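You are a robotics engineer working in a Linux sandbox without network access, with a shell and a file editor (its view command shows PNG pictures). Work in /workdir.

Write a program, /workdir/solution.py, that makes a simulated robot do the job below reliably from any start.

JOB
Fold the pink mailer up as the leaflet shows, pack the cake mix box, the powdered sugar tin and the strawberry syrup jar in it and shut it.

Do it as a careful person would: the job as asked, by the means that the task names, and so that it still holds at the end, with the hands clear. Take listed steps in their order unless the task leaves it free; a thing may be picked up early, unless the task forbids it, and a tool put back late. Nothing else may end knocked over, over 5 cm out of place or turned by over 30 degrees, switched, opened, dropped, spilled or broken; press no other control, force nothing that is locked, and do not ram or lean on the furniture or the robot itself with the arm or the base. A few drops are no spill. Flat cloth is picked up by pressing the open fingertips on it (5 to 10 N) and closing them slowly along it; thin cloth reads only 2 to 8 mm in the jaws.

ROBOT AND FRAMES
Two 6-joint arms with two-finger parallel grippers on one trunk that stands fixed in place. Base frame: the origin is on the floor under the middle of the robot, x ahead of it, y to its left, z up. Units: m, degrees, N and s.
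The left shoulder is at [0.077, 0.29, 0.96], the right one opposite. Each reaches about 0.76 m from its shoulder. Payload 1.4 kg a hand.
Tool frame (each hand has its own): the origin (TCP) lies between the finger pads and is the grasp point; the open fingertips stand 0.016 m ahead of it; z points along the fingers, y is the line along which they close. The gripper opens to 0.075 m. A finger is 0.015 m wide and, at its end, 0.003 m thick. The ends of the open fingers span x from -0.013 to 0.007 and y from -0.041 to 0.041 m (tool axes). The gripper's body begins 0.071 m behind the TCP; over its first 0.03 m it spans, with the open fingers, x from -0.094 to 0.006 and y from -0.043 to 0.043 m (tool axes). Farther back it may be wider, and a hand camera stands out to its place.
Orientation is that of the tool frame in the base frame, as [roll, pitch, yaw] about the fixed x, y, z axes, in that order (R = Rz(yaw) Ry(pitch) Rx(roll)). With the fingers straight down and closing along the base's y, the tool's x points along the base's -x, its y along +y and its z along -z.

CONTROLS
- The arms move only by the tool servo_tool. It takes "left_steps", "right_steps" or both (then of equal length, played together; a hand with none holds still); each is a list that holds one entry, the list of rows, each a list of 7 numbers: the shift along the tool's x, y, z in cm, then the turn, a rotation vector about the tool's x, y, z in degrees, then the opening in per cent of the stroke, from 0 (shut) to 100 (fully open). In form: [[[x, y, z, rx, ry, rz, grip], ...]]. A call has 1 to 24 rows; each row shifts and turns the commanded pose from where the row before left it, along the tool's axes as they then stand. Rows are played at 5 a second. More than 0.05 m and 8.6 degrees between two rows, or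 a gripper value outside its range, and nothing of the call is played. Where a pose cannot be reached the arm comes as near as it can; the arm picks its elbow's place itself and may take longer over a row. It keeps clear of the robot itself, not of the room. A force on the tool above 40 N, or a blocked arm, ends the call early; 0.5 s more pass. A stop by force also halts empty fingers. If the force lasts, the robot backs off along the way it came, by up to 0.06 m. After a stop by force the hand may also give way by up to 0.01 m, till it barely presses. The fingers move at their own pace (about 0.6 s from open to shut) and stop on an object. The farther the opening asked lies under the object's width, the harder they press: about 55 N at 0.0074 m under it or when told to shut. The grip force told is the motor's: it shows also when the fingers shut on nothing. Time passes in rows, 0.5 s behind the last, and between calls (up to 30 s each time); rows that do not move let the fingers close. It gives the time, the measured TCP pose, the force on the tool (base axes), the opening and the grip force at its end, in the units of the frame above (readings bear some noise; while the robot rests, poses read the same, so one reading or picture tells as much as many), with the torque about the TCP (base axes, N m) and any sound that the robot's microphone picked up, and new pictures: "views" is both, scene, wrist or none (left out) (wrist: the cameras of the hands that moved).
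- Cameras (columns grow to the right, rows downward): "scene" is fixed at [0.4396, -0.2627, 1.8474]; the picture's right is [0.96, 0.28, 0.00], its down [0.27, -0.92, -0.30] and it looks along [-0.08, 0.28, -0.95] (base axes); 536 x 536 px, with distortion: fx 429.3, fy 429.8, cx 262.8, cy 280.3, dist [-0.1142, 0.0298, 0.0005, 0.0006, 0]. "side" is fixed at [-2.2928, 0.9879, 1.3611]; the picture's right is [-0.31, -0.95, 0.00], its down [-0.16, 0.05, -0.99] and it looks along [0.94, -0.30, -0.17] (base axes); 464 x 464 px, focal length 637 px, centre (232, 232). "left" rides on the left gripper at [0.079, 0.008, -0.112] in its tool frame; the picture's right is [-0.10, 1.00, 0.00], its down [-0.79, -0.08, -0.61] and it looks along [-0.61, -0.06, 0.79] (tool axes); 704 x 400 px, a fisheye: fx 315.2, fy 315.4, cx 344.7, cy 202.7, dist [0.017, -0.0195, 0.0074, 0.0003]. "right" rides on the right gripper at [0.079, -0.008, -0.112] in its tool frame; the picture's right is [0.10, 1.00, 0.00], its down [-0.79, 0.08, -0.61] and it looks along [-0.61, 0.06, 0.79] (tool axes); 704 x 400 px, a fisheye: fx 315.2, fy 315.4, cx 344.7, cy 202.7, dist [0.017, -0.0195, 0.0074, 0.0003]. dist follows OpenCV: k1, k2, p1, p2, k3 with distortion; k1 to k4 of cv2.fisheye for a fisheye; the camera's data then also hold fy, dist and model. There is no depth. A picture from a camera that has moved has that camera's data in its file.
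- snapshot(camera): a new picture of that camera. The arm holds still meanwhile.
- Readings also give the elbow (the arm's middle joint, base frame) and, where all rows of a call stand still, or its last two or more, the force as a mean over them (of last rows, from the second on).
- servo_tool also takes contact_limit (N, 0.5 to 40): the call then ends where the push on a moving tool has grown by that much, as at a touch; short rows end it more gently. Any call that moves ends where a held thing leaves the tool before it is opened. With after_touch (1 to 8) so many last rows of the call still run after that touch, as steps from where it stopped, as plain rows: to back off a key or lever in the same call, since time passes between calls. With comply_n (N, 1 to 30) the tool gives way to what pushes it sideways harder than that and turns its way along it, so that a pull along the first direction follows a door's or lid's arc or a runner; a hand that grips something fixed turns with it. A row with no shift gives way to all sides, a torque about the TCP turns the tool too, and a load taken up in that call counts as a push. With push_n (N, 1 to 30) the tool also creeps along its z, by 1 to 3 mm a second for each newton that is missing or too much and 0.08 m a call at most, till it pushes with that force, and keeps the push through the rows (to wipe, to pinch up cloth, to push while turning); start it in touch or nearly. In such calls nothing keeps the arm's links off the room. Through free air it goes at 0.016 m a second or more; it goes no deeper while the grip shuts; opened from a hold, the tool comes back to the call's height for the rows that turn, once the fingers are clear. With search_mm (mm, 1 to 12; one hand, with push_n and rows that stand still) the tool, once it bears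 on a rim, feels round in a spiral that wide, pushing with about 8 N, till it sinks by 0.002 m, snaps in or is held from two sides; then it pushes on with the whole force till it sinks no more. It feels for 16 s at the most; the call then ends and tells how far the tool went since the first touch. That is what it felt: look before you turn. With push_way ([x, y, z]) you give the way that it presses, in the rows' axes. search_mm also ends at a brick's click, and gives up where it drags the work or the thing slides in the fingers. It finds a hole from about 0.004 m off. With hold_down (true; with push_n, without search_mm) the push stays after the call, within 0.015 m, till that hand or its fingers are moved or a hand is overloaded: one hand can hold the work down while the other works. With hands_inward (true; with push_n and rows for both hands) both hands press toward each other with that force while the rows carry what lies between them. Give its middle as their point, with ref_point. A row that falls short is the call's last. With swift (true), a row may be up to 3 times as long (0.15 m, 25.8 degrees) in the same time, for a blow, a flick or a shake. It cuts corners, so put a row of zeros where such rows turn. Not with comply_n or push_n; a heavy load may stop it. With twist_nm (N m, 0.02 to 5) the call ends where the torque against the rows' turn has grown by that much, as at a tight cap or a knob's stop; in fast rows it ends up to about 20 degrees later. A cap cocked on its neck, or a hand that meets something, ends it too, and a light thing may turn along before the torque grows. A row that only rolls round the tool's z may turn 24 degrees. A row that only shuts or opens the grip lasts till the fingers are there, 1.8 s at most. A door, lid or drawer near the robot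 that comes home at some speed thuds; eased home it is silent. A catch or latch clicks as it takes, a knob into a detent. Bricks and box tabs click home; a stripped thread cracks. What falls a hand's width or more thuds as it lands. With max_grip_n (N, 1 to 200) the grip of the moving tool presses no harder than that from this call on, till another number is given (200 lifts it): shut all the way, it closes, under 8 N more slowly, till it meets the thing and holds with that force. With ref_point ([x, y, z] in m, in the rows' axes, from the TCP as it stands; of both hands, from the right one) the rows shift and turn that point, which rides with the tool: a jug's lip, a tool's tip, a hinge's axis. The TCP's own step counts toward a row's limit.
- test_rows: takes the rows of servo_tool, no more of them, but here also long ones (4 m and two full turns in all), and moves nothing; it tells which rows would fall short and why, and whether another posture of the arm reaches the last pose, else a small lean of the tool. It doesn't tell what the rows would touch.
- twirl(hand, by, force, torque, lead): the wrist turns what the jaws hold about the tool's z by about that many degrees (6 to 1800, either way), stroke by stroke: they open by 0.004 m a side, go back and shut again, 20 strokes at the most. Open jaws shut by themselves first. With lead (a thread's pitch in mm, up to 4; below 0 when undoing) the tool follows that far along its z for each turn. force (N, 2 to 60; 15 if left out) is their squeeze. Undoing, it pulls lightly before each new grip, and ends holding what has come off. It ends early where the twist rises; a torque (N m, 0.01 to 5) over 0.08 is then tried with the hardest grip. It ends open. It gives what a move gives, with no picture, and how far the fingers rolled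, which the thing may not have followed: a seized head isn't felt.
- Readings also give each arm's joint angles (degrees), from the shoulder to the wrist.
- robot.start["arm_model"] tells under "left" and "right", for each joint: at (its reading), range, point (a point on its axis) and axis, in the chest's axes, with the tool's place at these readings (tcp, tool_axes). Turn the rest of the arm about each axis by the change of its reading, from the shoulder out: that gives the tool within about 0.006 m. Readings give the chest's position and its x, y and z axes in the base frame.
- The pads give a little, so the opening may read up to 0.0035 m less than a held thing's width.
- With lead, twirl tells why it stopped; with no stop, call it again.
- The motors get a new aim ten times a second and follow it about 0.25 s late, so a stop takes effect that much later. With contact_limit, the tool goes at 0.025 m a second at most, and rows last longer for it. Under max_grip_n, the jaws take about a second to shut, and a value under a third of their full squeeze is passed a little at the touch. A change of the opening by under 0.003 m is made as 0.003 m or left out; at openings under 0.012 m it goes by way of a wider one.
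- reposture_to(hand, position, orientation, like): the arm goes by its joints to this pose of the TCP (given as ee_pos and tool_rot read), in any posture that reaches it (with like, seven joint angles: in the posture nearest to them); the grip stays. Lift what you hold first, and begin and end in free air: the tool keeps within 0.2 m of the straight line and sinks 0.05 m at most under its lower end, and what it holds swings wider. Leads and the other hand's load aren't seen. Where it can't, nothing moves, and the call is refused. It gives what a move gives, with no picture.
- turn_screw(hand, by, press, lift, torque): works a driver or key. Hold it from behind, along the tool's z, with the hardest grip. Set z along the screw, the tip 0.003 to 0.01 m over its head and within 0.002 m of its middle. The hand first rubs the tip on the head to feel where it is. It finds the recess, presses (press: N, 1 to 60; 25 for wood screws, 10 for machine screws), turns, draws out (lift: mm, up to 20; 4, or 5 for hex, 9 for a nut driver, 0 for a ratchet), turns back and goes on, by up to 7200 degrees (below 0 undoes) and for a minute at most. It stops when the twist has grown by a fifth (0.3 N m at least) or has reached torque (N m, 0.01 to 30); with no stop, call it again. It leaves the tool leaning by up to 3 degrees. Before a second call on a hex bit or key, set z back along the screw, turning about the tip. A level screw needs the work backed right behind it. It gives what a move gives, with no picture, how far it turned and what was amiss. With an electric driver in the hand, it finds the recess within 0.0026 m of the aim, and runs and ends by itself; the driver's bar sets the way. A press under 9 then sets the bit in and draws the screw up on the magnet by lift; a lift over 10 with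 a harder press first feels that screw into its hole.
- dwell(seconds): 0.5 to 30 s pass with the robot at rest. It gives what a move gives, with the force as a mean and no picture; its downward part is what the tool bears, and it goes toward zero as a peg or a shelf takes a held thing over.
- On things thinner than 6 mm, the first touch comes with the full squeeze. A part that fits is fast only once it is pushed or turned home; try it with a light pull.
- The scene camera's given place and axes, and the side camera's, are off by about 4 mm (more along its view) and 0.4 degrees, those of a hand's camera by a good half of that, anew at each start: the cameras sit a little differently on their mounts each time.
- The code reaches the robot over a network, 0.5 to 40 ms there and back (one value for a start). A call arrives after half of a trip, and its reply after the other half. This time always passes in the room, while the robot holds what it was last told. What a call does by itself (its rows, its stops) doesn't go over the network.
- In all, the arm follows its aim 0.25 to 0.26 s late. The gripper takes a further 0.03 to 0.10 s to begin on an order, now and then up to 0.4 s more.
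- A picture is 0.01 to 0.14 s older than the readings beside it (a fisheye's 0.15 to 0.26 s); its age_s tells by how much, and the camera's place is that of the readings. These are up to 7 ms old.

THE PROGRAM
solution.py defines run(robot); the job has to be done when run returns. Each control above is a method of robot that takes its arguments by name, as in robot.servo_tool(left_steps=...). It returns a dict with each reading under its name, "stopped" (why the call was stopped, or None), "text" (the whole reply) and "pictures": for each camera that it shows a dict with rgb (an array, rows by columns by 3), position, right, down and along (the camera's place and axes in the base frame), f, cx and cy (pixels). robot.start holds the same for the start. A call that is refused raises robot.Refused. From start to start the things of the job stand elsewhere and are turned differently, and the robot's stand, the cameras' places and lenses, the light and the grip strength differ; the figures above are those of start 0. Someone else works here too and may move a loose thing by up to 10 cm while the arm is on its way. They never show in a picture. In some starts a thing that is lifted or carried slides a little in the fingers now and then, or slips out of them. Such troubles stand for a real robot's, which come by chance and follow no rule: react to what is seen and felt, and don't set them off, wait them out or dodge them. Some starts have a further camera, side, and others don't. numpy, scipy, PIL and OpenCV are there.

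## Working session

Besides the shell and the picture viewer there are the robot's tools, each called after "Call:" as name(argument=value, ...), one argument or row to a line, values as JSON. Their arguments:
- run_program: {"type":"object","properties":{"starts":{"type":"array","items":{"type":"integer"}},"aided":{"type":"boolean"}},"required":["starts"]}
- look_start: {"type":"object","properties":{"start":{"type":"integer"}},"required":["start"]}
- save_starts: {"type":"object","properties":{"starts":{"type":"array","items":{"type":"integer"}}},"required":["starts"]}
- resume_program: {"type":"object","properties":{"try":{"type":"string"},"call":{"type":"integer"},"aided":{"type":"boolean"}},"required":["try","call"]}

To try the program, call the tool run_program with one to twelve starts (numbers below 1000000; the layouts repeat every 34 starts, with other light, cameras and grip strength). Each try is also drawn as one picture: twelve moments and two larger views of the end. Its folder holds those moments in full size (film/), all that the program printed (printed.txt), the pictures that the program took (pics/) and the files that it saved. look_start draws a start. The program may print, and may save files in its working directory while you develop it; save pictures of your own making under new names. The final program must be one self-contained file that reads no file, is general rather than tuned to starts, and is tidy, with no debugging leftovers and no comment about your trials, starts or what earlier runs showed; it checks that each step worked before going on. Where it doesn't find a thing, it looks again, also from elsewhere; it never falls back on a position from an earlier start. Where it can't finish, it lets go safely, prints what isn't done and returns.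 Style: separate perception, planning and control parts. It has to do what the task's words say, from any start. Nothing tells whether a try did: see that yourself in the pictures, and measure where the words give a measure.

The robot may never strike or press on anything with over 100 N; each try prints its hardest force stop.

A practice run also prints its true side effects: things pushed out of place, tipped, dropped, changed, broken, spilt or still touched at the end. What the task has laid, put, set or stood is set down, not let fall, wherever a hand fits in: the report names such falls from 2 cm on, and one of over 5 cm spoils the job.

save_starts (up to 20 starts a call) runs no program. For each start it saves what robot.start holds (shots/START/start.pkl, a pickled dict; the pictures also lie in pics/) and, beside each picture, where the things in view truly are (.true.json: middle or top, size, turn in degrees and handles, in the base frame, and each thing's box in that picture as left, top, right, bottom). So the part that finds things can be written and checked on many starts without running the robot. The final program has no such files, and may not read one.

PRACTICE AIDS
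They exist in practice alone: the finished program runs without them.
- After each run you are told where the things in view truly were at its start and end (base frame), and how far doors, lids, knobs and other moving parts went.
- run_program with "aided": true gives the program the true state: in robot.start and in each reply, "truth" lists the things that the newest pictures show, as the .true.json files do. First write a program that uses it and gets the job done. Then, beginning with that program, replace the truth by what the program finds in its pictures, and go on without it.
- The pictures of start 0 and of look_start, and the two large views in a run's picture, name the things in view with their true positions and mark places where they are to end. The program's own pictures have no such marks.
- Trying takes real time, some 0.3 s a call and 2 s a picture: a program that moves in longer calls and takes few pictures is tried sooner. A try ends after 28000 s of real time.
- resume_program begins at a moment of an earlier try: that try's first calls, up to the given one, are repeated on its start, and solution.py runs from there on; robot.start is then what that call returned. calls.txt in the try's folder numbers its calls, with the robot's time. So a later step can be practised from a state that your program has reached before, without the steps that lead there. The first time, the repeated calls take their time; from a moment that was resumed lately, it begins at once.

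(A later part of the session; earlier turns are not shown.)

```bash
cd /workdir; sed -n '/^== 8/,$p' runs/084_start111/log.txt | cut -c1-170 | head -90
```

```text
== 8 raise_back[] t=558 call 499 cpu 118
 -499  crankL 0.17 (-105,102,45) cam-90 lean(0,6)
     gripped  L e(0,1,0) F(1,-2,1) w2 | 
     cranked  L e(-8,4,0) F(1,0,4) w2 | M(393,184,-91) ba=53 l.baea=70
     stop  L e(-2,-9,-6) F(-1,2,9) w3 | M(389,184,-91) ba=92
   079  c(-11,3,-1) d(-8,5,1) | ba=87
== 9 lock_side[] t=590 call 534 cpu 127
 -534  rollR 0.62 (264,0,5) cam-98 lean(35,-25)
       x(0)  R e(-1,2,3) F(2,1,-1) w8 | r.ou=29 r.ri=12 r.in=46
       x(-1)  R e(-3,2,6) F(3,-1,1) w30 | r.ou=52 r.in=44
       x(-1)  R e(-5,0,6) F(2,-2,1) w52 | r.ou=68 r.ri=9 r.in=39
       x(-2)  R e(-9,0,9) F(2,-1,2) w55 | r.ou=76 r.ri=12 r.in=47
       x(-2)  R e(-6,-1,0) F(1,0,3) w58 | r.ou=78 r.in=64
       x(-1)  R e(3,-2,-9) F(2,0,2) w55 | r.ou=73 r.in=92
       x(-1)  R e(6,-3,-6) F(3,0,4) w48 | r.frea=101 r.in=102
       x(0)  R e(7,-2,-4) F(3,0,4) w37 | r.frea=98 r.ou=80 r.ri=9 r.in=107
       x(0)  R e(-1,-2,2) F(3,-1,5) w35 | r.frea=109 r.ou=86 r.ri=6 r.in=110
       x(-1)  R e(-7,-4,10) F(5,-2,7) w33 | r.frea=116 r.baea=92 r.ou=90
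A move broke off: a hand is caught on something
   081  r.ou-41 l.baea-4 | M(384,187,-92) fr=91 r.frea=92 r.baea=90 r.ri=1 r.in=64
 -584  rollR 0.63 (162,0,99) cam-96 lean(20,-32)
   082  l.baea-4 | r.ou=48
       x(0)  R e(-3,-3,-1) F(2,-1,1) w56 | r.ou=90 r.ri=3 r.in=79
       x(0)  R e(-1,-4,-4) F(2,0,2) w48 | r.ri=6 r.in=96
       x(1)  R e(5,-4,-7) F(3,0,1) w37 | r.ou=85 r.ri=8 r.in=109
       x(2)  R e(2,-4,-4) F(2,0,3) w34 | r.ou=88 r.in=117
       x(2)  R e(-1,-6,-2) F(3,-2,3) w32 | r.ou=90 r.in=126
       x(2)  R e(-2,-8,-1) F(3,-2,2) w30 | r.in=136
       x(1)  R e(-2,-6,5) F(0,-1,3) w30 | r.in=141
       x(0)  R e(-1,-3,10) F(1,-4,5) w31 | r.frea=90 r.ri=13
     closed  R e(-1,-1,11) F(-1,-1,3) w13 L e(-2,0,0) F(0,0,4) w2 | r.ri=47 r.in=126
     pressed  R e(-3,-5,-6) F(-6,0,19) w13 | r.ri=60 r.in=117 90.2/60.2/267.4
     pressed  R e(-3,-6,-7) F(-6,0,26) w14 | r.in=119 90.3/60.5/269.9
     pressed  R e(-1,-6,-7) F(-3,1,25) w14 | r.ri=68 r.in=112 90.1/68.0/269.9
     pressed  R e(-3,-6,-7) F(-6,0,25) w15 | r.ri=61 r.in=119 90.3/60.9/270.0
     pressed  R e(-2,-7,-8) F(-6,-1,27) w14 | r.ri=67 r.in=113 90.1/67.2/269.9
   083  083r:129/165 d(-9,-2,2) r.frea+3 r.ou+4 r.in+48 l.baea-3 | r.baea=88 r.ou=51 r.ri=37 r.in=79 l.baea=72
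 -660  rollR -0.24 (132,0,62) cam-95 lean(20,-25)
   084  084r:171/214 r.frea+3 r.in+46 l.baea-3 | 
A move broke off: a hand is caught on something
   085  d(-8,4,1) l.baea-3 | M(382,191,-92) r.frea=92 r.in=75
 -682  rollR 0.78 (136,0,87) cam-96 lean(20,-32)
   086  l.baea-3 l.wi-3 | 
       x(0)  R e(-2,0,4) F(3,-1,2) w55 | r.baea=110 r.ou=75 r.ri=36 r.in=79
       x(-1)  R e(-2,0,5) F(3,-1,5) w37 | r.baea=125 r.ou=86 r.ri=6 r.in=107 r.wi=-3
       x(-2)  R e(-5,-2,13) F(6,-3,10) w36 | r.ri=-2 r.in=115
A move broke off: a hand is caught on something
   087 FAILED 087r:63/140 ba-3 r.ou+9 r.in+29 r.wi+3 l.baea-3 l.wi-3 | M(381,195,-93) ba=92 r.baea=88 r.ou=51 r.ri=18 r.in=80
   088  r.in-7 l.baea-3 l.wi-3 | 
Stopped: the tabs of a side do not click in. Not done: rolling a side in, packing the goods, folding a wing, shutting the lid, putting the board back
END t=744 M(379,193,-92.2) fr=90 ba=40 r.ou=51 l.frea=92 r.frea=92 l.baea=73 r.baea=88 r.ri=18 l.in=19 r.in=80
```

```bash
cd /workdir; sed -n '/^== 10/,$p' runs/084_start102/log.txt | cut -c1-170 | head -70
```

```text
== 10 lock_side[] t=642 call 657 cpu 111
 -657   099  d(-10,14,3) | 
 -669  back_earL 0.10 (-147,35,45) cam-82 lean(-24,-34)
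   100  | M(365,75,-90)
     bent  L e(6,2,3) F(-1,-2,1) w0 | l.baea=108
   101  | l.baea=87
 -680  rollL -0.30 (-266,0,4) cam-82 lean(-35,-25)
       x(0)  L e(-1,1,1) F(-2,1,-1) w9 | M(358,72,-88) l.ou=26 l.ri=13 l.in=44
       x(-1)  L e(1,1,3) F(-2,1,1) w30 | l.ou=46
       x(-1)  L e(2,-4,2) F(-2,0,0) w52 | l.ou=65 l.ri=9 l.in=40
       x(-1)  L e(4,-1,1) F(-1,0,3) w55 | l.frea=88 l.baea=89 l.ou=79
       x(-1)  L e(5,-4,0) F(-3,-1,3) w58 | l.ou=90
       x(-1)  L e(3,-3,-2) F(-2,-2,2) w55 | l.ri=15 l.in=58
       x(-1)  L e(1,-3,-2) F(-1,0,4) w48 | l.in=82
       x(0)  L e(0,-4,-3) F(0,1,4) w37 | l.in=95
       x(1)  L e(0,-7,-4) F(-1,-1,2) w34 | l.ou=85 l.ri=12 l.in=113
       x(1)  L e(3,-8,-4) F(-1,-1,4) w30 | l.ou=88 l.ri=10 l.in=127
       x(2)  L e(6,-8,-3) F(1,-1,3) w30 | l.ou=89 l.in=135
       x(2)  L e(7,-4,1) F(0,-3,4) w30 | l.in=141
       x(1)  L e(6,3,4) F(-1,-2,4) w32 | l.ri=15 l.in=138
     closed  L e(6,5,3) F(1,1,0) w13 R e(6,-6,0) F(1,-1,6) w8 | l.ri=50 l.in=125
!? 710.2 l (row 9: the arm would meet the robot's body; short by 0.007 m and 1.0 degrees; no cle
     pressed  L e(7,-1,-2) F(3,3,7) w15 | l.ri=54 l.in=123 90.4/53.7/267.3
!? 714.5 l (row 10: the arm would meet the robot's body; short by 0.007 m and 1.0 degrees; no cl
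     pressed  L e(6,-3,-2) F(4,-1,10) w16 | l.ri=58 l.in=121 90.4/58.3/269.9
!? 719.0 l (row 8: the arm would meet the robot's body; short by 0.006 m and 1.0 degrees; no cle
     pressed  L e(3,-4,-2) F(2,0,11) w15 |  90.4/57.9/269.4
!? 723.2 l (row 11: the arm would meet the robot's body; short by 0.006 m and 1.0 degrees; no cl
     pressed  L e(7,-5,-3) F(6,0,8) w16 |  90.4/58.8/270.0
!? 728.0 l (row 9: the arm would meet the robot's body; short by 0.008 m and 1.0 degrees; no cle
     pressed  L e(3,-5,-2) F(4,1,9) w15 |  90.4/59.5/270.0
   103  c(-7,3,1) | l.frea=86 l.baea=87 l.ou=52 l.ri=33 l.in=78
 -777A move broke off: the hands do not reach there
 -780A move broke off: the hands do not reach there
 -783A move broke off: the hands do not reach there
   106  ba+3 | 
Stopped: the tabs of a side do not click in. Not done: rolling a side in, packing the goods, folding a wing, shutting the lid, putting the board back
END t=752 M(357,74,-88.2) r.baea=90 r.ou=90 ba=88 r.ri=92 r.in=87 r.frea=90 fr=88 l.baea=87 l.ou=52 l.frea=86 l.in=78 l.ri=33
```

```bash
cd /workdir; for s in 132 119 125 126; do echo "## $s"; sed -n '/^== 9/,/^== 11/p' runs/084_start$s/log.txt | grep -E "roll|x\(|closed|pressed|click|broke" | sed -E 's/ +/ /g; s/ F\([^)]*\)//; s/ [LR] e/e/' | cut -c1-95 | awk '/x\(/{printf "%s;",substr($0,2);next}{print}' ; done | cut -c1-900
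```

```text
## 132
 -446 rollR 0.64 (263,0,6) cam-98 lean(35,-25)
x(0)e(0,0,1) w10 | r.ou=30 r.ri=12 r.in=44;x(0)e(-2,-1,3) w30 | r.ou=52 r.ri=11 r.in=42;x(-1)e(-4,-2,4) w52 | r.ou=69 r.ri=9 r.in=38;x(-2)e(-9,-1,7) w55 | r.ou=76 r.ri=12 r.in=46;x(-2)e(-9,-2,1) w58 | r.ou=82 r.in=58;x(-1)e(2,-3,-7) w55 | r.ou=75 r.in=87;x(0)e(4,-4,-8) w48 | r.in=102;x(1)e(3,-3,-5) w38 | r.ou=83 r.ri=9 r.in=106;x(1)e(-1,-4,-4) w35 | r.ou=86 r.in=114;x(2)e(-3,-7,-4) w32 | r.frea=89 r.in=128;x(2)e(-5,-9,-2) w29 | M(398,101,-89) r.ou=90 r.in=137;x(2)e(-6,-3,2) w31 | r.in=140;x(0)e(-6,-1,11) w31 | r.ri=12; closede(-4,4,9) w13 L e(-3,3,0) F(-1,2,9) w2 | M(402,101,-87) r.ri=51 r.in=123
 pressede(-3,-3,-6) w14 | r.ri=70 r.in=109 l.baea=67 89.8/69.5/268.4
 489.7 heard: click, click
 pressede(-3,-4,-7) w14 | r.ri=81 r.in=98 89.7/81.4/269.5
 -537 rollL 0.78 (-263,0,7) cam-82 lean(-35,-25)
x(0)e(-1,0,0) w10 | M(383,62,-90) l.ou=28 l.ri=12 l.in=45;x(0)e(2,2,2) w30 | l.ou=53 l.ri=10 l.in=42;x(-1)e(4,-2,2) w52 | l.ou=70 l.in=38;x(-2)e(8,-2,4) w55 | l.ou=77 l.ri=13 l.in=50;x(-2)e(9,-2,1) w58 | l.ou=84 l.in=60;x(-1)e(5,-3,-2) w56 | l.in=79;x(-1)e(0,-2,-4) w48 | l.in=99;x(0)e(-1,-2,-5) w37 | l.ri=10 l.in=109;x(1)e(1,-4,-4) w34 | l.ou=86 l.in=120;x(1)e(4,-6,-3) w31 | l.frea=90 l.ou=88 l.in=131;x(2)e(6,-7,-3) w31 | l.ri=9 l.in=139;x(2)e(7,-5,2) w32 | l.ou=90 l.ri=11;x(1)e(6,0,6) w32 | l.ri=18 l.in=138; closede(5,2,3) w13 R e(4,-1,-1) F(1,-1,8) w8 | l.ri=53 l.in=123
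 563.5 heard: click, click
 pressede(2,-2,-1) w15 | l.ri=81 l.in=99 89.7/81.4/270.0
## 119
 -447 rollR 0.66 (263,0,7) cam-101 lean(35,-32)
x(0)e(-1,0,3) w10 | r.ou=30 r.ri=12 r.in=43;x(-1)e(-4,0,5) w30 | M(396,131,-87) r.ou=51;x(-1)e(-5,-2,2) w52 | r.ou=70 r.ri=8 r.in=35;x(0)e(1,-10,-7) w55 | r.ou=86 r.ri=5 r.in=28;x(1)e(5,-10,-7) w58 | r.ou=90 r.ri=11 r.in=37;x(1)e(6,-10,-5) w55 | r.baea=93 r.ri=28 r.in=45;x(1)e(4,-8,-2) w48 | r.ri=53;x(2)e(-1,-7,-2) w37 | r.baea=91 r.ri=65 r.in=42;x(2)e(-8,-7,0) w34 | r.ri=73;x(2)e(-8,-9,-2) w31 | r.frea=89 r.baea=89 r.ou=88 r.ri=92;x(1)e(-8,-8,2) w30 | r.ri=96 r.in=46;x(1)e(-8,-4,7) w30 | r.ri=98 r.in=52;x(0)e(-7,0,6) w31 | r.in=59; closede(-8,4,8) w14 L e(-4,0,0) F(-1,1,6) w2 | r.ri=72 r.in=103
 pressede(-3,-5,-5) w14 | r.ri=69 r.in=110 89.9/69.4/268.8
 510.3 heard: click, click
 pressede(-2,-6,-7) w14 | r.ri=89 r.in=91 89.6/88.9/269.9
 -538 rollL 0.58 (-263,0,7) cam-79 lean(-35,-32)
x(0)e(-2,3,2) w10 | l.ou=30 l.ri=11 l.in=42;x(-1)e(0,3,2) w30 | l.ou=53;x(-1)e(3,-3,0) w52 | l.ou=72 l.ri=8 l.in=34;x(-1)e(4,-1,0) w55 | l.ou=87 l.in=32;x(-1)e(1,-1,-2) w58 | l.ou=90 l.ri=13 l.in=42;x(0)e(-1,-1,-2) w55 | l.ri=28 l.in=49;x(0)e(-2,-1,-1) w48 | l.ri=48;x(0)e(0,-1,-2) w37 | l.ri=59;x(0)e(3,-3,-1) w35 | l.ri=72;x(1)e(3,-6,-5) w31 | l.ou=88 l.ri=90;x(2)e(3,-8,-5) w29 | l.ri=98 l.in=53;x(1)e(5,-1,1) w32 | ;x(1)e(3,5,5) w32 | l.in=59; closede(6,8,6) w14 R e(6,1,0) F(0,0,6) w9 | M(392,50,-94) r.ou=90 l.ri=71 l.in=104
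 585.0 heard: click, click
 pressede(2,-2,-5) w15 | l.ri=95 l.in=86 89.7/94.7/270.1
## 125
 -441 rollR 0.34 (263,0,5) cam-98 lean(35,-25)
x(0)e(-1,2,1) w10 | r.ou=29 r.ri=13 r.in=44;x(-1)e(-3,1,5) w30 | r.ou=52 r.ri=11 r.in=41;x(-1)e(-6,0,4) w52 | r.ou=70 r.ri=9 r.in=36;x(-1)e(-8,0,4) w56 | r.ou=82 r.in=38;x(-2)e(-6,-3,1) w56 | r.frea=90 r.ou=90 r.ri=10 r.in=40;x(-2)e(-4,-3,0) w56 | r.ri=15 r.in=56;x(-1)e(-2,-3,-3) w48 | r.in=83;x(-1)e(1,-3,-5) w37 | r.in=99;x(0)e(0,-5,-7) w34 | r.ou=85 r.ri=10 r.in=117;x(1)e(-3,-8,-4) w30 | r.ou=88 r.in=128;x(1)e(-5,-9,-3) w30 | r.in=135;x(1)e(-4,-5,3) w30 | r.ou=90 r.in=140;x(0)e(-5,-1,8) w32 | r.ri=14 l.baea=67; closede(-4,3,8) w13 L e(-3,2,0) F(0,3,5) w2 | M(399,117,-89) r.ri=52 r.in=122
 pressede(-2,-3,-8) w15 | r.ri=74 r.in=105 89.7/74.3/269.0
 pressede(-2,-4,-7) w15 | r.ri=64 r.in=115 90.2/64.5/270.1
 483.6 heard: click, click
 pressede(0,-5,-9) w15 | r.ri=84 r.in=96 89.7/84.2/270.0
 -536 rollL 0.69 (-263,0,7) cam-82 lean(-35,-25)
x(0)e(2,1,2) w10 | M(391,115,-89) l.ou=32 l.ri=11 l.in=43;x(-1)e(2,1,3) w30 | l.ou=52;x(-1)e(5,0,2) w52 | l.ou=71 l.ri=8 l.in=38;x(-2)e(9,1,3) w56 | l.ou=84 l.in=41;x(-2)e(10,1,0) w56 | l.ou=90 l.ri=14 l.in=50;x(-2)e(5,0,-2) w56 | l.in=71;x(-1)e(3,0,-3) w48 | l.in=95;x(0)e(2,-2,-5) w37 | l.ou=87 l.in=105;x(1)e(3,-3,-5) w34 | l.ri=11 l.in=121;x(2)e(4,-6,-3) w31 | l.frea=90 l.in=131;x(2)e(5,-6,-2) w30 | l.ou=90 l.in=139;x(2)e(6,-4,4) w30 | l.ri=14;x(1)e(3,6,5) w33 | l.ri=24 l.in=134; closede(5,7,4) w12 R e(2,-8,-3) F(-1,1,12) w9 | l.ri=53 l.in=123
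 546.9 heard: click, click
 pressede(2,0,0) w15 | l.ri=88 l.in=92 89.7/88.5/270.0
## 126
 -458 rollR 0.60 (263,0,5) cam-101 lean(35,-32)
x(0)e(-2,0,4) w10 | r.ou=32 r.ri=11 r.in=40;x(-1)e(-2,0,4) w30 | r.ou=52;x(-1)e(-5,-1,4) w52 | r.ou=69 r.ri=8 r.in=34;x(-1)e(-1,-9,-5) w55 | r.baea=89 r.ou=84 r.ri=6 r.in=29;x(0)e(2,-8,-6) w58 | r.ou=90 r.ri=10 r.in=35;x(0)e(2,-9,-4) w55 | r.baea=91 r.ri=23 r.in=45;x(1)e(3,-8,-3) w48 | r.ri=44;x(1)e(3,-8,-2) w37 | r.ri=57 r.in=42;x(1)e(-4,-5,-1) w37 | r.ri=71;x(1)e(-6,-7,-2) w31 | r.frea=89 r.baea=89 r.ou=88 r.ri=89;x(1)e(-7,-7,1) w30 | r.ri=94 r.in=46;x(0)e(-6,-4,7) w30 | r.ri=98 r.in=49;x(-1)e(-7,1,7) w33 | r.in=55 l.baea=68; closede(-8,5,9) w15 L e(-4,-1,1) F(-1,2,4) w2 | M(397,131,-87) r.ri=75 r.in=96
A move broke off: the side is not between the jaws
 -517 rollR 0.53 (95,0,108) cam-95 lean(20,-25)
x(0)e(-9,-1,2) w55 | ;x(2)e(4,-16,-15) w48 | ;x(3)e(4,-13,-10) w37 | ;x(3)e(-2,-8,-6) w34 | ;x(4)e(-2,-6,-4) w31 | ;x(4)e(-2,-4,-2) w31 | ;x(2)e(-5,5,9) w31 | ;x(1)e(-4,6,9) w31 | ; closede(-4,6,6) w12 L e(-8,0,0) F(0,-1,7) w2 | r.in=107
 525.8 heard: click, click
 pressede(-3,-2,-10) w14 | r.ri=82 r.in=98 89.7/82.3/269.5
 -587 rollL 0.55 (-265,0,6) cam-81 lean(-28,-32)
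x(0)e(1,1,2) w10 | l.ou=29 l.ri=12 l.in=46;x(-1)e(2,1,4) w30 | M(382,37,-89) l.ou=49;x(-1)e(0,-5,0) w52 | l.ou=70 l.ri=8 l.in=37;x(-1)e(6,-5,2) w55 | l.ou=85;x(-1)e(3,-5,-2) w58 | l.baea=90 l.ou=90 l.ri=14 l.in=46;x(-1)e(0,-5,-2) w55 | l.ri=26 l.in=55;x(0)e(0,-6,-2) w48 | l.ri=45 l.in=59;x(0)e(3,-6,-2) w37 | l.ou=88 l.ri=50 l.in=60;x(0)e(5,-7,-3) w34 | l.ou=90 l.ri=64 l.in=62;x(1)e(5,-11,-4) w32 | l.frea=89 l.ou=88 l.ri=78 l.in=65;x(2)e(6,-11,-3) w31 | l.ri=85;x(2)e(6,-7,0) w31 | l.ri=91;x(1)e(6,-1,4) w31 | l.ri=95; closede(7,3,4) w14 R e(3,-3,-2) F(-1,0,5) w8 | l.ou=90 l.ri=71 l.in=104
 595.0 heard: click, click
 pressede(2,-5,-3) w15 | l.ri=94 l.in=86 89.7/94.1/270.0
```

```bash
cd /workdir; for s in 114 130 127; do echo "## $s"; sed -n '/^== 9/,/^== 11/p' runs/084_start$s/log.txt | grep -E "roll|x\(|closed|pressed|click|broke|!!|seat" | sed -E 's/ +/ /g; s/ F\([^)]*\)//; s/ [LR] e/e/' | cut -c1-95 | awk '/x\(/{printf "%s;",substr($0,2);next}{print}' ; done | cut -c1-900
```

```text
## 114
 -698 rollR 0.64 (264,0,4) cam-98 lean(35,-25)
x(0)e(1,0,-6) w10 | M(392,254,-94) r.ou=26 r.ri=13 r.in=43;x(0)e(-5,1,3) w30 | r.ou=53 r.ri=11 r.in=39;x(0)e(-6,1,5) w52 | r.ou=69 r.ri=8 r.in=35;x(0)e(-7,0,4) w55 | r.ou=83;x(0)e(-5,-1,-1) w58 | r.ou=90 r.ri=11 r.in=39;x(0)e(-3,-1,-1) w55 | r.ri=19 r.in=52;x(0)e(-2,-1,-1) w48 | r.ri=35 r.in=60;x(0)e(-2,-1,-2) w38 | r.ri=45;x(1)e(-4,-3,-6) w34 | r.frea=89 r.ou=85 r.ri=66 r.in=62;x(1)e(-6,-5,-5) w31 | r.baea=90 r.ou=88 r.ri=77 r.in=65;x(1)e(-7,-7,-3) w31 | r.ri=84;x(1)e(-7,-4,1) w31 | r.ri=90;x(1)e(-7,0,4) w31 | r.ou=89 r.ri=93;!! 743.8 row 7 (right hand): the held thing left the tool
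 closede(-8,3,5) w12 L e(-3,2,-1) F(0,1,6) w2 | r.ri=70 r.in=107
 pressede(-5,-4,-8) w15 | 89.8/69.7/267.0
 pressede(-5,-3,-8) w15 | r.in=109 89.9/69.5/268.4
 pressede(-1,-5,-8) w15 | 89.9/69.5/268.4
 772.2 heard: click, click
 pressede(-4,-4,-10) w16 | M(394,252,-92) r.ri=81 r.in=100 89.8/80.8/270.1
!! 775.5 row 12 (right hand): the held thing left the tool
 -808 rollL 0.64 (-263,0,6) cam-82 lean(-35,-25)
x(0)e(1,1,2) w9 | M(387,99,-87) l.ou=30 l.ri=12 l.in=40;x(-1)e(2,2,3) w30 | l.ou=52 l.in=38;x(-1)e(4,1,1) w52 | l.ou=70 l.ri=8 l.in=33;x(-1)e(4,-1,1) w55 | l.baea=89 l.ou=84 l.in=31;x(-1)e(3,-2,-2) w58 | l.ou=90 l.ri=13 l.in=40;x(-1)e(2,-2,-1) w55 | l.ri=30 l.in=45;x(-1)e(1,-2,-2) w48 | l.ri=55;x(0)e(2,-2,-2) w38 | l.ri=65;x(0)e(4,-4,-4) w34 | l.ou=86 l.ri=81;x(1)e(7,-6,-3) w32 | l.frea=90 l.ou=89 l.ri=94;x(2)e(4,-6,-3) w30 | l.ri=98 l.in=56;x(1)e(8,-3,2) w30 | ;x(1)e(7,3,3) w33 | l.in=60;!! 839.5 row 8 (left hand): the held thing left the tool
 closede(5,5,4) w13 R e(4,-9,-7) F(1,-2,7) w8 | l.ri=80 l.in=99
 pressede(2,-5,-4) w15 | l.ri=94 l.in=86 89.8/94.0/270.2
 pressede(3,-5,-4) w15 | 89.7/94.8/270.0
 pressede(0,-6,-4) w15 | 89.8/93.8/270.1
 pressede(4,-5,-5) w15 | 89.7/94.8/270.0
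 pressede(1,-6,-5) w15 | 89.7/94.8/270.0
 -902 seatL 1.00 (-104,10,20) cam-90 lean(0,-34)
 pressede(3,-5,-5) w14 | 89.7/94.3/270.0
 pressede(4,-5,-5) w14 | 89.7/94.8/270.0
 pressede(0,-7,-5) w15 | 89.7/93.7/270.1
 pressede(4,-5,-6) w15 | M(387,103,-88) 89.7/93.5/270.0
 pressede(2,-5,-5) w15 | 89.8/94.7/270.2
 -958 seatL 0.96 (-104,10,20) cam-90 lean(0,-34)
 pressede(3,-4,-5) w15 | 89.7/93.8/270.0
 pressede(3,-4,-6) w15 | 89.7/93.8/270.0
 pressede(1,-5,-6) w15 | 89.7/93.2/270.1
 pressede(3,-5,-6) w15 | 89.7/93.1/270.1
 pressede(2,-6,-5) w15 | 89.7/94.8/270.0
 -1014 seatL 0.85 (-105,10,20) cam-90 lean(0,-34)
 pressede(3,-4,-5) w15 | 89.7/93.8/270.0
 pressede(4,-4,-5) w14 | 89.7/93.0/270.0
 pressede(1,-6,-5) w15 | 89.7/93.3/270.0
 pressede(4,-4,-6) w15 | M(386,107,-87) 89.7/92.9/270.1
 pressede(3,-4,-5) w15 | 89.7/93.1/270.0
Stopped: the tabs of a side do not click in. Not done: rolling a side in, packing the goods, fo
## 130
 -444 rollR 0.70 (264,0,4) cam-98 lean(35,-25)
x(0)e(0,1,1) w9 | r.ou=28 r.ri=12 r.in=45 l.baea=68;x(-1)e(-3,1,5) w30 | r.ou=51 r.in=42;x(-1)e(-5,1,5) w52 | r.ou=67 r.ri=10 r.in=39;x(-2)e(-9,1,6) w55 | r.ou=77 r.ri=12 r.in=45;x(-1)e(-9,-4,-2) w58 | r.ou=90;x(-1)e(-5,-4,-4) w58 | r.ri=15 r.in=64;x(0)e(-3,-4,-7) w49 | r.in=89;x(1)e(-1,-4,-8) w37 | r.in=100;x(1)e(-1,-5,-8) w34 | r.ou=87 r.ri=13 r.in=116;x(2)e(-3,-7,-5) w33 | r.frea=89 r.baea=90 r.ri=10 r.in=127;x(2)e(-5,-8,-3) w30 | r.ou=89 r.in=135;x(2)e(-4,-4,2) w30 | r.in=140;x(1)e(-6,0,10) w34 | ; closede(-5,4,8) w14 L e(-7,1,1) F(0,-1,6) w2 | r.ri=48 r.in=125
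 pressede(-3,-1,-5) w14 | r.ri=56 r.in=120 90.3/56.5/267.3
 pressede(-2,-3,-8) w14 | r.ri=79 r.in=101 89.7/78.9/269.9
 505.1 heard: click, click
 pressede(0,-5,-9) w15 | r.ri=94 r.in=87 89.7/93.7/270.1
 -542 rollL 0.38 (-266,0,4) cam-79 lean(-35,-32)
x(0)e(1,2,2) w10 | M(392,109,-94) l.ou=29 l.ri=12 l.in=42;x(-1)e(3,2,3) w30 | l.ou=51;x(-1)e(6,-1,2) w52 | l.ou=72 l.ri=8 l.in=35;x(-1)e(6,-4,0) w56 | l.frea=89 l.baea=89 l.ou=87 l.ri=6 l.in=31;x(-1)e(2,-4,-2) w59 | l.ou=90 l.ri=14 l.in=42;x(-1)e(0,-4,-2) w56 | l.ri=34 l.in=47;x(0)e(1,-5,-1) w48 | l.ri=53;x(0)e(3,-5,-2) w37 | l.ri=63;x(0)e(5,-6,-2) w37 | l.ri=75;x(1)e(4,-9,-4) w32 | l.ri=95 l.in=44;x(1)e(3,-10,-3) w30 | l.ri=98 l.in=50;x(1)e(4,-4,1) w30 | l.in=57;x(1)e(5,2,4) w34 | ;!! 567.0 row 8 (left hand): the held thing left the tool
 closede(3,4,4) w13 R e(5,1,-1) F(1,-1,8) w9 | l.ri=69 l.in=110
!! 570.4 arm can't take that pose from this posture; short by 0.0 m and 4.0 degrees)
A move broke off: a pose could not be reached
 -605 rollL 0.64 (-145,0,79) cam-85 lean(-20,-25)
x(-2)e(-3,7,11) w57 | l.baea=136 l.ou=73;!! 592.5 row 5 (right hand): the arm was blocked
A move broke off: stopped in row 5 (right hand): the arm was blocked; the commanded pose is now
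 -630 rollL 0.74 (-154,-12,92) cam-85 lean(-20,-25)
x(0)e(5,-4,-1) w56 | l.ou=77 l.ri=18 l.in=92;x(1)e(-1,-6,-6) w33 | l.frea=89 l.baea=89 l.ou=87 l.ri=26 l.in=105;x(2)e(-1,-11,-6) w30 | l.ri=31 l.in=112;x(3)e(0,-11,-5) w30 | l.ri=33 l.in=117;x(3)e(1,-4,0) w31 | l.ou=89 l.in=120;x(2)e(1,6,6) w31 | l.ri=35 l.in=122;!! 616.5 row 6 (left hand): the held thing left the tool
 closede(2,7,5) w13 R e(2,-1,-1) F(0,0,8) w9 | l.ri=53
 624.0 heard: click, click
 pressede(3,-3,-5) w14 | l.ri=80 l.in=100 89.7/80.2/269.9
## 127
 -637 rollR 0.64 (262,0,9) cam-101 lean(35,-32)
!! 653.0 row 4 (right hand): the force on the tool passed its limit at 40 N (the readings are f
A move broke off: stopped in row 4 (right hand): the force on the tool passed its limit at 40 N
 -659 rollR 0.62 (262,0,13) cam-101 lean(35,-32)
x(0)e(-1,1,2) w10 | r.ou=33 r.ri=12 r.in=46;x(0)e(-1,1,2) w30 | r.ou=58 r.ri=9 r.in=38;x(-1)e(-6,-1,6) w52 | r.ou=74 r.in=37;x(-1)e(-6,-2,3) w55 | r.ou=87;x(-1)e(0,-2,-3) w58 | r.ou=90 r.ri=15 r.in=49;x(-1)e(2,-2,-3) w55 | r.ri=25 r.in=57;x(0)e(2,-2,-4) w48 | r.ri=44 r.in=61;x(0)e(0,-2,-2) w37 | r.ri=48;x(1)e(-1,-3,-5) w34 | r.ri=62 r.in=66;x(1)e(0,-5,-5) w30 | r.ou=89 r.ri=73 r.in=70;x(2)e(-2,-7,-3) w30 | r.ri=80;x(1)e(-2,-5,3) w30 | r.ri=84;x(1)e(-2,-1,4) w31 | r.frea=90 r.ri=89;!! 691.3 row 7 (right hand): the held thing left the tool
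 closede(-2,3,6) w12 L e(-4,-1,-2) F(-2,0,3) w2 | r.ri=70 r.in=107
 pressede(-3,0,-2) w15 | 89.7/69.7/266.0
!! 700.2 row 3 (right hand): the held thing left the tool
 pressede(2,-3,-3) w15 | r.in=109 89.9/69.4/268.6
 pressede(6,-4,-4) w15 | M(386,128,-99) 89.9/69.4/268.6
 721.5 heard: click, click
 pressede(5,-4,-6) w16 | r.ri=81 r.in=100 89.9/80.7/270.2
!! 724.7 row 12 (right hand): the held thing left the tool
 -777 rollL 0.68 (-262,0,8) cam-82 lean(-35,-25)
x(0)e(1,1,2) w10 | M(391,-42,-91) l.ou=30 l.ri=12 l.in=44;x(0)e(2,-2,1) w30 | l.ou=54 l.in=41;x(-1)e(5,-3,2) w51 | l.ou=71 l.ri=8 l.in=37;x(-1)e(6,-4,3) w55 | l.ou=84;x(-1)e(2,-6,-2) w57 | l.ou=90 l.ri=13 l.in=45;x(0)e(0,-5,-3) w57 | l.ri=29 l.in=52;x(0)e(1,-5,-4) w48 | l.ri=52;x(1)e(3,-4,-4) w37 | l.ri=60;x(1)e(4,-5,-2) w34 | l.ri=70;x(2)e(3,-8,-5) w31 | l.frea=90 l.ou=88 l.ri=88;x(2)e(5,-9,-3) w30 | l.ri=97;x(2)e(5,-4,4) w30 | l.in=56;x(1)e(5,4,6) w33 | l.in=58; closede(6,7,7) w14 R e(4,-5,-2) F(0,-1,5) w9 | l.ri=71 l.in=104
 815.2 heard: click, click
 pressede(2,-6,-4) w15 | l.ri=94 l.in=86 89.7/94.4/270.1
```

```bash
cd /workdir; sed -n '/^== 13/,$p' runs/084_start125/log.txt | cut -c1-150 | head -28; echo; sed -n '/^== 12/,/^== 14/p' runs/084_start119/log.txt | cut -c1-150; echo;  sed -n '/^== 11/,$p' runs/084_start126/log.txt | cut -c1-150
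```

```text
== 13 pack[] t=654 call 723 cpu 78
   find jar 089r 0.65 (754,-260,-31) d(-46,-4)
 -727  fetchR jar 0.83 (389,353,41) cam-103 lean(-13,-54) || (157,164,29) cam-25 lean(50,-23)
   find jar 090r 0.53 (761,-248,-31) d(-39,8)
     taken  R e(0,-1,-5) F(0,0,0) w0 | 
A move broke off: the jaws missed the jar
   find jar 091r 0.88 (775,-257,-31) d(-25,-1)
 -751  shoveR board 0.91 (376,223,13) cam-85 lean(2,-22) || (395,166,58) cam-85 lean(2,-22)
   find board 092r 0.55 (707,-233,-30) d(-10,-9)
     slid  R e(-7,2,-24) F(10,4,11) w0 | 
   find board 093r 0.75 (706,-232,-32) d(-11,-8)
   find jar 093r 0.88 (780,-260,-32) d(-20,-4)
   find jar 094r 0.90 (782,-257,-32) d(-18,-1)
 -773  shoveR board 0.91 (384,229,13) cam-179 lean(14,-17) || (398,186,58) cam-179 lean(14,-17)
   find board 095r 0.59 (712,-232,-32) d(-5,-8)
     slid  R e(-32,-4,-16) F(6,1,18) w0 | 
   find board 096r 0.78 (647,-247,-31) d(-7,-6)
   find jar 096r 0.88 (723,-274,-31) d(-14,-1)
   find jar 097r 0.91 (719,-274,-31) d(-18,-1)
 -793  fetchR jar 0.85 (400,317,38) cam-83 lean(5,-42) || (340,179,38) cam-63 lean(19,-38)
   find jar 098r 0.86 (721,-277,-31) d(-16,-4)
!! 725.1 row 1 (right hand): the held thing left the tool
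     taken  R e(-1,1,-3) F(4,2,0) w1 | 
A move broke off: the jaws missed the jar
   find jar 099r 0.89 (728,-275,-31) d(-23,-2)
 -819  fetchR jar 0.74 (403,327,41) cam-103 lean(-12,-54) || (367,218,41) cam-146 lean(-46,-31)
   find jar 100r 0.64 (721,-266,-31) d(-30,7)
     taken  R e(1,3,1) F(-1,-1,0) w0 | 

== 12 pack[] t=711 call 746 cpu 126
   find tin 087r 0.71 (726,-101,-105) d(-7,12)
 -750  fetchR tin 0.83 (137,351,26) cam-82 lean(8,-54) || (178,307,26) cam-73 lean(16,-53)
   find tin 088r 0.71 (722,-93,-105) d(-11,20)
     taken  R e(-2,5,3) F(2,-5,0) w52 | 
REALIGN right False (np.float64(11.420670543740918), np.float64(1.4815040053603103))
   089 FAILED 089r:0/0 | 
     put  R e(-3,1,5) F(1,-2,0) w52 | 
   find tin 090r 0.74 (687,-137,-95) d(-9,12)
 -794  packR tin 0.92 (174,313,23) cam-53 lean(25,-33) || (32,32,14) cam-90 lean(0,-42)
   find tin 091r 0.73 (688,-140,-95) d(-8,9)
     taken  R e(-1,1,3) F(-1,3,0) w51 | 
     put  R e(-3,5,7) F(1,-1,3) w51 | M(397,49,-92)
   093  c(8,-4,2) d(-5,4,1) | 
   find tin 094r 0.52 (428,24,-133) d(-5,5)
== 13 pack[] t=777 call 839 cpu 129
   find jar 095r 0.84 (721,-14,-105) d(-8,11)
 -843  shoveR board 0.91 (170,251,13) cam-166 lean(7,-21) || (192,195,58) cam-166 lean(7,-21)
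   find board 096r 0.53 (714,-86,-105) d(-3,27)
     slid  R e(-31,-6,-14) F(6,2,19) w0 | 
   find board 097r 0.80 (642,-125,-107) d(-2,10)
   find jar 097r 0.83 (652,-36,-107) d(-5,10)
   find jar 098r 0.88 (653,-36,-107) d(-4,10)
 -867  fetchR jar 0.87 (83,267,38) cam-85 lean(3,-42) || (227,238,38) cam-77 lean(10,-41)
A move broke off: no free route for the arms
   find jar 099r 0.86 (653,-38,-107) d(-4,8)
 -870  fetchR jar 0.80 (82,266,38) cam-45 lean(30,-30) || (224,235,38) cam-17 lean(40,-12)
REALIGN right False (np.float64(12.157179728448828), np.float64(0.7031163862743655))
   find jar 100r 0.76 (633,-51,-107) d(-24,-5)
     taken  R e(-2,2,4) F(-1,2,0) w0 | 
A move broke off: the jaws missed the jar
   find jar 101r 0.85 (651,-43,-107) d(-6,3)
 -895  fetchR jar 0.76 (87,263,39) cam-25 lean(45,-21) || (229,238,39) cam-97 lean(-6,-50)
   find jar 102r 0.59 (648,-50,-107) d(-9,-4)
     taken  R e(1,-1,-4) F(0,1,0) w0 | 
A move broke off: the jaws missed the jar
   find jar 103r 0.86 (655,-32,-107) d(-6,8)
 -923  fetchR jar 0.73 (76,267,39) cam-25 lean(45,-21) || (227,238,39) cam-77 lean(12,-49)
   find jar 104r 0.56 (649,-44,-107) d(-12,-4)
     taken  R e(1,1,-4) F(1,-1,1) w0 | 
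A move broke off: the jaws missed the jar
   find jar 105r 0.87 (658,-26,-107) d(-5,10)
 -947  fetchR jar 0.71 (71,271,38) cam-55 lean(24,-35) || (231,236,38) cam-137 lean(-30,-29)
REALIGN right False (np.float64(12.273201235703084), np.float64(1.2413452799843794))
   find jar 106r 0.88 (657,-27,-107) d(-6,9)
     taken  R e(-1,-1,-2) F(1,-3,1) w41 | 
   107 FAILED 107r:0/0 | 
     put  R e(0,1,2) F(-1,1,0) w41 | 
   find jar 108r 0.91 (623,-187,172) d(-2,12)
 -995  packR jar 0.90 (235,240,38) cam-87 lean(1,-26) || (37,-25,29) cam-90 lean(0,-26)
   find jar 109r 0.92 (625,-185,172) d(0,14)
     taken  R e(0,1,-4) F(1,0,3) w44 | 
     put  R e(-2,1,5) F(0,-2,5) w44 | 
   111  l.wi-3 | 
   find jar 112r 0.88 (368,18,169) d(-3,5)
== 14 fold[('wing', 1)] t=963 call 1028 cpu 162

== 11 pack[] t=608 call 651 cpu 103
   find board 086r 0.59 (670,-219,-16) d(-7,-10)
   find cake 086r 0.73 (747,-235,-12) d(-11,-3)
   find tin 086r 0.75 (668,-201,-16) d(-8,-8)
   find jar 086r 0.90 (582,-206,-16) d(-6,-6)
   find jar 087r 0.89 (579,-206,-16) d(-9,-6)
 -658  packR jar 1.00 (233,204,38) cam-17 lean(20,-6) || (37,-25,29) cam-90 lean(0,-21)
   find jar 088r 0.84 (584,-207,-16) d(-4,-7)
     taken  R e(0,0,-1) F(2,2,0) w42 | ba=89
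     put  R e(1,1,4) F(-1,0,4) w42 | 
   find jar 091r 0.74 (351,-9,-90) d(-4,-4)
== 12 pack[] t=643 call 693 cpu 105
   find tin 092r 0.79 (669,-202,-16) d(-7,-9)
 -697  packR tin 1.00 (236,293,23) cam-117 lean(-17,-34) || (32,32,14) cam-90 lean(0,-38)
   find tin 093r 0.79 (665,-198,-16) d(-11,-5)
     taken  R e(1,2,-1) F(-1,1,3) w54 | 
   094  li-3 | 
     put  R e(-1,2,3) F(0,-1,0) w54 | 
   095  li-3 | 
   find tin 096r 0.40 (408,-1,10) d(-11,-4)
   find tin 097r 0.39 (408,-1,10) d(-11,-4)
REALIGN left False (np.float64(11.75044940963661), np.float64(2.5167755163070766))
   find tin 098l 0.42 (408,-1,10) d(-11,-4)
   find tin 099l 0.37 (408,-1,10) d(-11,-4)
   find tin 100l 0.33 (408,-1,10) d(-11,-4)
Stopped: the tin is not to be seen. Not done: packing the goods, folding a wing, shutting the lid, putting the board back
END t=696 M(381,34,-89.5) r.frea=90 fr=89 l.ou=90 l.frea=90 r.ri=82 r.ou=90 ba=89 l.ri=93 r.in=97 l.baea=90 l.in=86 r.baea=90
```

```bash
cd /workdir; cat tools/blk.py; grep -n "^def find_block" -B75 -A45 src/d_perception.py | sed -n 1,150p
```

```text
# blk.py RUN:TAG:NAME ... : crops round a good, with the outline that find_block gives
import sys; sys.path[:0]=['/workdir/dev','/workdir/tools']
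from lab import *
def true_block(v,tr,m,name):
    t=[t for n,t in v.things.items() if name in n.split() and 'centre' in t][0]; b=[g for g in GOODS+[BOARD] if g.name==name][0]
    c=np.array(t['centre'])*1000; T=frame(rz(t.get('yaw',t.get('turn',0))),(c[0],c[1],round(c[2]-b.size[2]/2)))
    return b.at(tr.mailer().pose@inverse(m.pose)@T),t
def wire(im,v,b,col,k=2,o=(0,0)):
    P=(v.pixels(b.corners())-o+.5)*k-.5; n=len(P)//2
    for part in (P[:n],P[n:]): cv2.polylines(im,[np.int32(part*8)],True,col,1,cv2.LINE_AA,3)
if __name__=='__main__':
  ims=[]
  for a in sys.argv[1:]:
    d,tag,name=a.split(':'); f=glob.glob('/workdir/runs/%s/v_%s*.pkl'%(d,tag))[0]; v,tr,m=load_view(f); im=v.pic['rgb'].copy()
    b,t=true_block(v,tr,m,name); r,q=find_block(b,v,20,90,tr.random); print(a,t.keys() if not ims else '','%.2f'%q,vec(place_of(r.pose)-place_of(b.pose)))
    u=v.pixels(b.pose[:3,3]+(0,0,14)).astype(int); x,y=np.clip(u[0]-110,0,704-220),np.clip(u[1]-100,0,400-200)
    im=cv2.resize(im[y:y+200,x:x+220],None,fx=2,fy=2,interpolation=cv2.INTER_CUBIC); wire(im,v,r,(255,255,0),2,(x,y)); ims.append(im)
    if name!='board':
      for nm,w,p,n in marks_of(r):
        if w>0:
          loc=carried(inverse(v.camera())@r.pose[None],p)[0]; fc=((carried(inverse(v.camera())@r.pose[None],p+n)[0]-loc)*unit(loc)).sum(-1)<-.15; c=read_map(v.rgb,v.project(loc))[fc]
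          if len(c): print('   ',nm,np.round(np.median(np.log(c[:,::2]/c[:,1:2]),0),2).tolist(),np.round(np.median(c,0),2).tolist(),end='')
      print()
  ims+=[0*ims[0]]*(-len(ims)%3)
  Image.fromarray(np.vstack([np.hstack(ims[k:k+3]) for k in range(0,len(ims),3)])).save('/workdir/v/m.png')
344-
345-    def support(self, views, panels=None, state=None):
346-        """How many points of these panels' rims show where they should, and how many should."""
347-        found = np.concatenate([self.outline(view, panels, state).found() for view in views])
348-        return found.sum(), len(found)
349-
350-    def scan(self, views, name, state):
351-        """The angle of a crease at which most of its panels' edges show, all else being as in `state`.
352-        Edges that other panels account for tell nothing."""
353-        k, panels, angles = 2 + NAMES.index(name), family(name), np.arange(-80, 181, 3.)
354-        scores = -0.12 * np.minimum(np.abs(angles - self.state[k]), 25) - 0.02 * np.abs(angles - self.state[k])
355-        for view in views:
356-            frames, camera = np.array(list(self.mailer(state).frames().values())), self.camera(view, state)
357-            others = view.project(apply(inverse(camera), rim_points(frames)[~np.isin(RIM_PANEL, panels)]))
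358-            for i, angle in enumerate(angles):
359-                outline = self.outline(view, panels, np.r_[state[:k], angle, state[k + 1:]])
360-                found = outline.found()
361-                scores[i] += 0.6 * (cdist(outline.at[found], others).min(1) > 6).sum() - 0.4 * (~found).sum()
362-        return angles[np.argmax(scores)]
363-
364-    def search(self, views, reach, spin):
365-        """The state in which the mailer best covers what is pink, up to `reach` and `spin` from where it was."""
366-        mailer = self.mailer()
367-        frames = np.array(list(mailer.frames().values()))
368-        grid = np.array(list(product(range(-300, 301, 24), range(-180, 381, 24), [0])), float)
369-        card = np.vstack([apply(F, grid[outside(grid, lines) < -4]) for F, lines in zip(frames, EDGES)])
370-        table = apply(mailer.pose, grid)
371-        table = table[cdist(table, card).min(1) < 60]
372-        marks = []
373-        for view in views:
374-            bare = np.isinf(cast(frames, self.camera(view)[:3, 3], table).min(0))
375-            signs = np.r_[np.ones(len(card)), -np.ones(bare.sum()) * 0.7]
376-            marks.append((apply(inverse(mailer.pose), np.vstack([card, table[bare]])), signs,
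377-                          cv2.blur((2 * view.pink - 1) * view.free, (7, 7))))
378-
379-        def scores(places):
380-            total = 0
381-            for view, (points, signs, image) in zip(views, marks):
382-                total = total + read_map(image, view.project(carried(inverse(self.camera(view)) @ poses_of(places, TABLE), points))) @ signs
383-            return total
384-
385-        places = self.state[:3] + self.random.uniform(-1, 1, (int(8 * reach + 25 * spin), 3)) * (reach, reach, spin)
386-        return np.r_[climb(scores, places, np.outer((25, 15, 8, 4), (1, 1, 0.3)), self.random), self.state[3:]]
387-
388-
389-# ---------------------------------------------------------------------------------------------
390-# Perception: the goods, their board and the leaflet
391-# ---------------------------------------------------------------------------------------------
392-
393-def marks_of(block):
394-    """What a thing looks like: (colour, weight, points, their normals), in its own frame."""
395-    x, y, height = block.size
396-    top = np.array(list(product(np.linspace(-.4, .4, 5) * x, np.linspace(-.4, .4, 7) * y, [height])))
397-    top = top[outside(top, block.edges) < -4]
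398-    rim, normals = block.ring(height)
399-    around, up = rim + 8 * normals, np.array([[0, 0, 1.]])
400-
401-    def sides(*heights, axes=(0, 1)):
402-        chosen = np.abs(normals[:, axes]).any(1)
403-        return np.vstack([block.ring(z)[0][chosen] for z in heights]), np.vstack([normals[chosen]] * len(heights))
404-
405-    def printed(xs, ys):
406-        return apply(SHEET, list(product(xs, ys, [0]))), SHEET[None, :3, 2]
407-
408-    return {'leaflet': [('pink', 1.3, *printed(np.add.outer((-135, 0, 135), (-35, 0, 35)).ravel(), (42, 68))),
409-                        ('pink', 1, *printed((-135, 0, 135), (135, 155, 230))),
410-                        ('pink', -1.5, *printed((-290, -250, -205, -68, 68, 205, 250, 290), (40, 70, 145, 230))),
411-                        ('pink', -1.5, *printed(range(-180, 181, 45), (-45, -15, 8, 103)))],
412-            'board': [('wood', 1.4, top, up), ('wood', 1, rim - 8 * normals, up), ('wood', -1.2, around, up)],
413-            'tin': [('white', 0.5, top, up), ('blue', 0.4, rim - 1.5 * normals, up), ('white', -0.2, around, up), ('blue', 2, *sides(6, 14, 22))],
414-            'jar': [('gold', 1, top, up), ('gold', -0.8, around, up), ('red', 0.7, *sides(29)), ('gold', -1, *sides(5, 20))],
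415-            'cake': [('cream', 1, top[top[:, 0] < 12], up), ('red', 0.6, top[top[:, 0] > 12], up),
416-                     ('cream', -0.5, around, up), ('cream', -0.3, top[top[:, 0] > 14], up), ('red', 0.5, *sides(6, 22, axes=[0]))]}[block.name]
417-
418-
419:def find_block(block, view, reach, spin, random):
420-    """Seeks a thing by its colours round where it was, and then lays its edges onto those in the picture.
421-    Gives the thing, and how well the view shows it there (about 1 if in full)."""
422-    z, marks, camera = block.pose[2, 3], marks_of(block), inverse(view.camera())
423-    maps = {name: cv2.blur(view.colour(name), (3, 3)) for name in {m[0] for m in marks}}
424-
425-    def likeness(places):
426-        poses, score, full = camera @ poses_of(places, z), 0, 0
427-        for name, weight, points, normals in marks:
428-            local = carried(poses, points)
429-            facing = ramp(((carried(poses, points + normals) - local) * unit(local)).sum(-1), -0.1, -0.35)
430-            score = score + weight * (read_map(maps[name], view.project(local)) * facing).mean(1)
431-            full = full + max(weight, 0) * facing.mean(1)
432-        return score / np.maximum(full, 0.8)
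433-
434-    scale = np.array([1, 1, 0 if block.round else 1])
435-    count = int(np.clip(300 + 60 * reach ** 2 / block.size[0] ** 2 * (1 if block.round else 1 + spin / 30), 0, 6000))
436-    places = place_of(block.pose) + random.uniform(-1, 1, (count, 3)) * (reach, reach, spin) * scale
437-    places[::2, 2] += 180 * (block.name == 'cake')
438-    place = climb(likeness, places, np.outer((.3, .12, .05), (block.size[0], block.size[0], 60) * scale), random, 16)
439-    quality = likeness([place])[0]
440-    if block.name != 'leaflet' and quality > 0.2:
441-        image, (one, other) = np.log(view.rgb + 0.08), edge_pairs(block, view, poses_of([place], z)[0])
442-
443-        def sharpness(places):
444-            a, b = (view.project(carried(camera @ poses_of(places, z), points)) for points in (one, other))
445-            step = np.linalg.norm(read_map(image, a) - read_map(image, b), axis=-1)
446-            return (step / (step + 0.5) * read_map(view.free, a) * read_map(view.free, b)).mean(1) + 0.3 * likeness(places)
447-
448-        place = climb(sharpness, place + random.normal(0, 2.5, (150, 3)) * scale, np.outer((1, .5, .25), scale), random, 4)
449-    return block.at(poses_of([place], z)[0]), quality
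450-
451-
452-def edge_pairs(block, view, pose):
453-    """Pairs of points that a view shows on the two sides of a thing's edges."""
454-    eye = apply(inverse(pose), view.camera()[:3, 3])
455-    pairs = []
456-    for height in [block.size[2], 0] + [LID_FOOT] * (block.name == 'jar'):
457-        points, normals = block.ring(height)
458-        rays = points - eye
459-        across = unit(np.cross(np.cross(normals, (0, 0, 1)), rays)) * 1.3 * np.linalg.norm(rays, axis=1)[:, None] / view.focal[0]
460-        shown = ((normals * unit(rays)).sum(1) < -0.1) | (height == block.size[2])
461-        pairs.append(np.array([points + across, points - across])[:, shown])
462-    return np.concatenate(pairs, axis=1)
```

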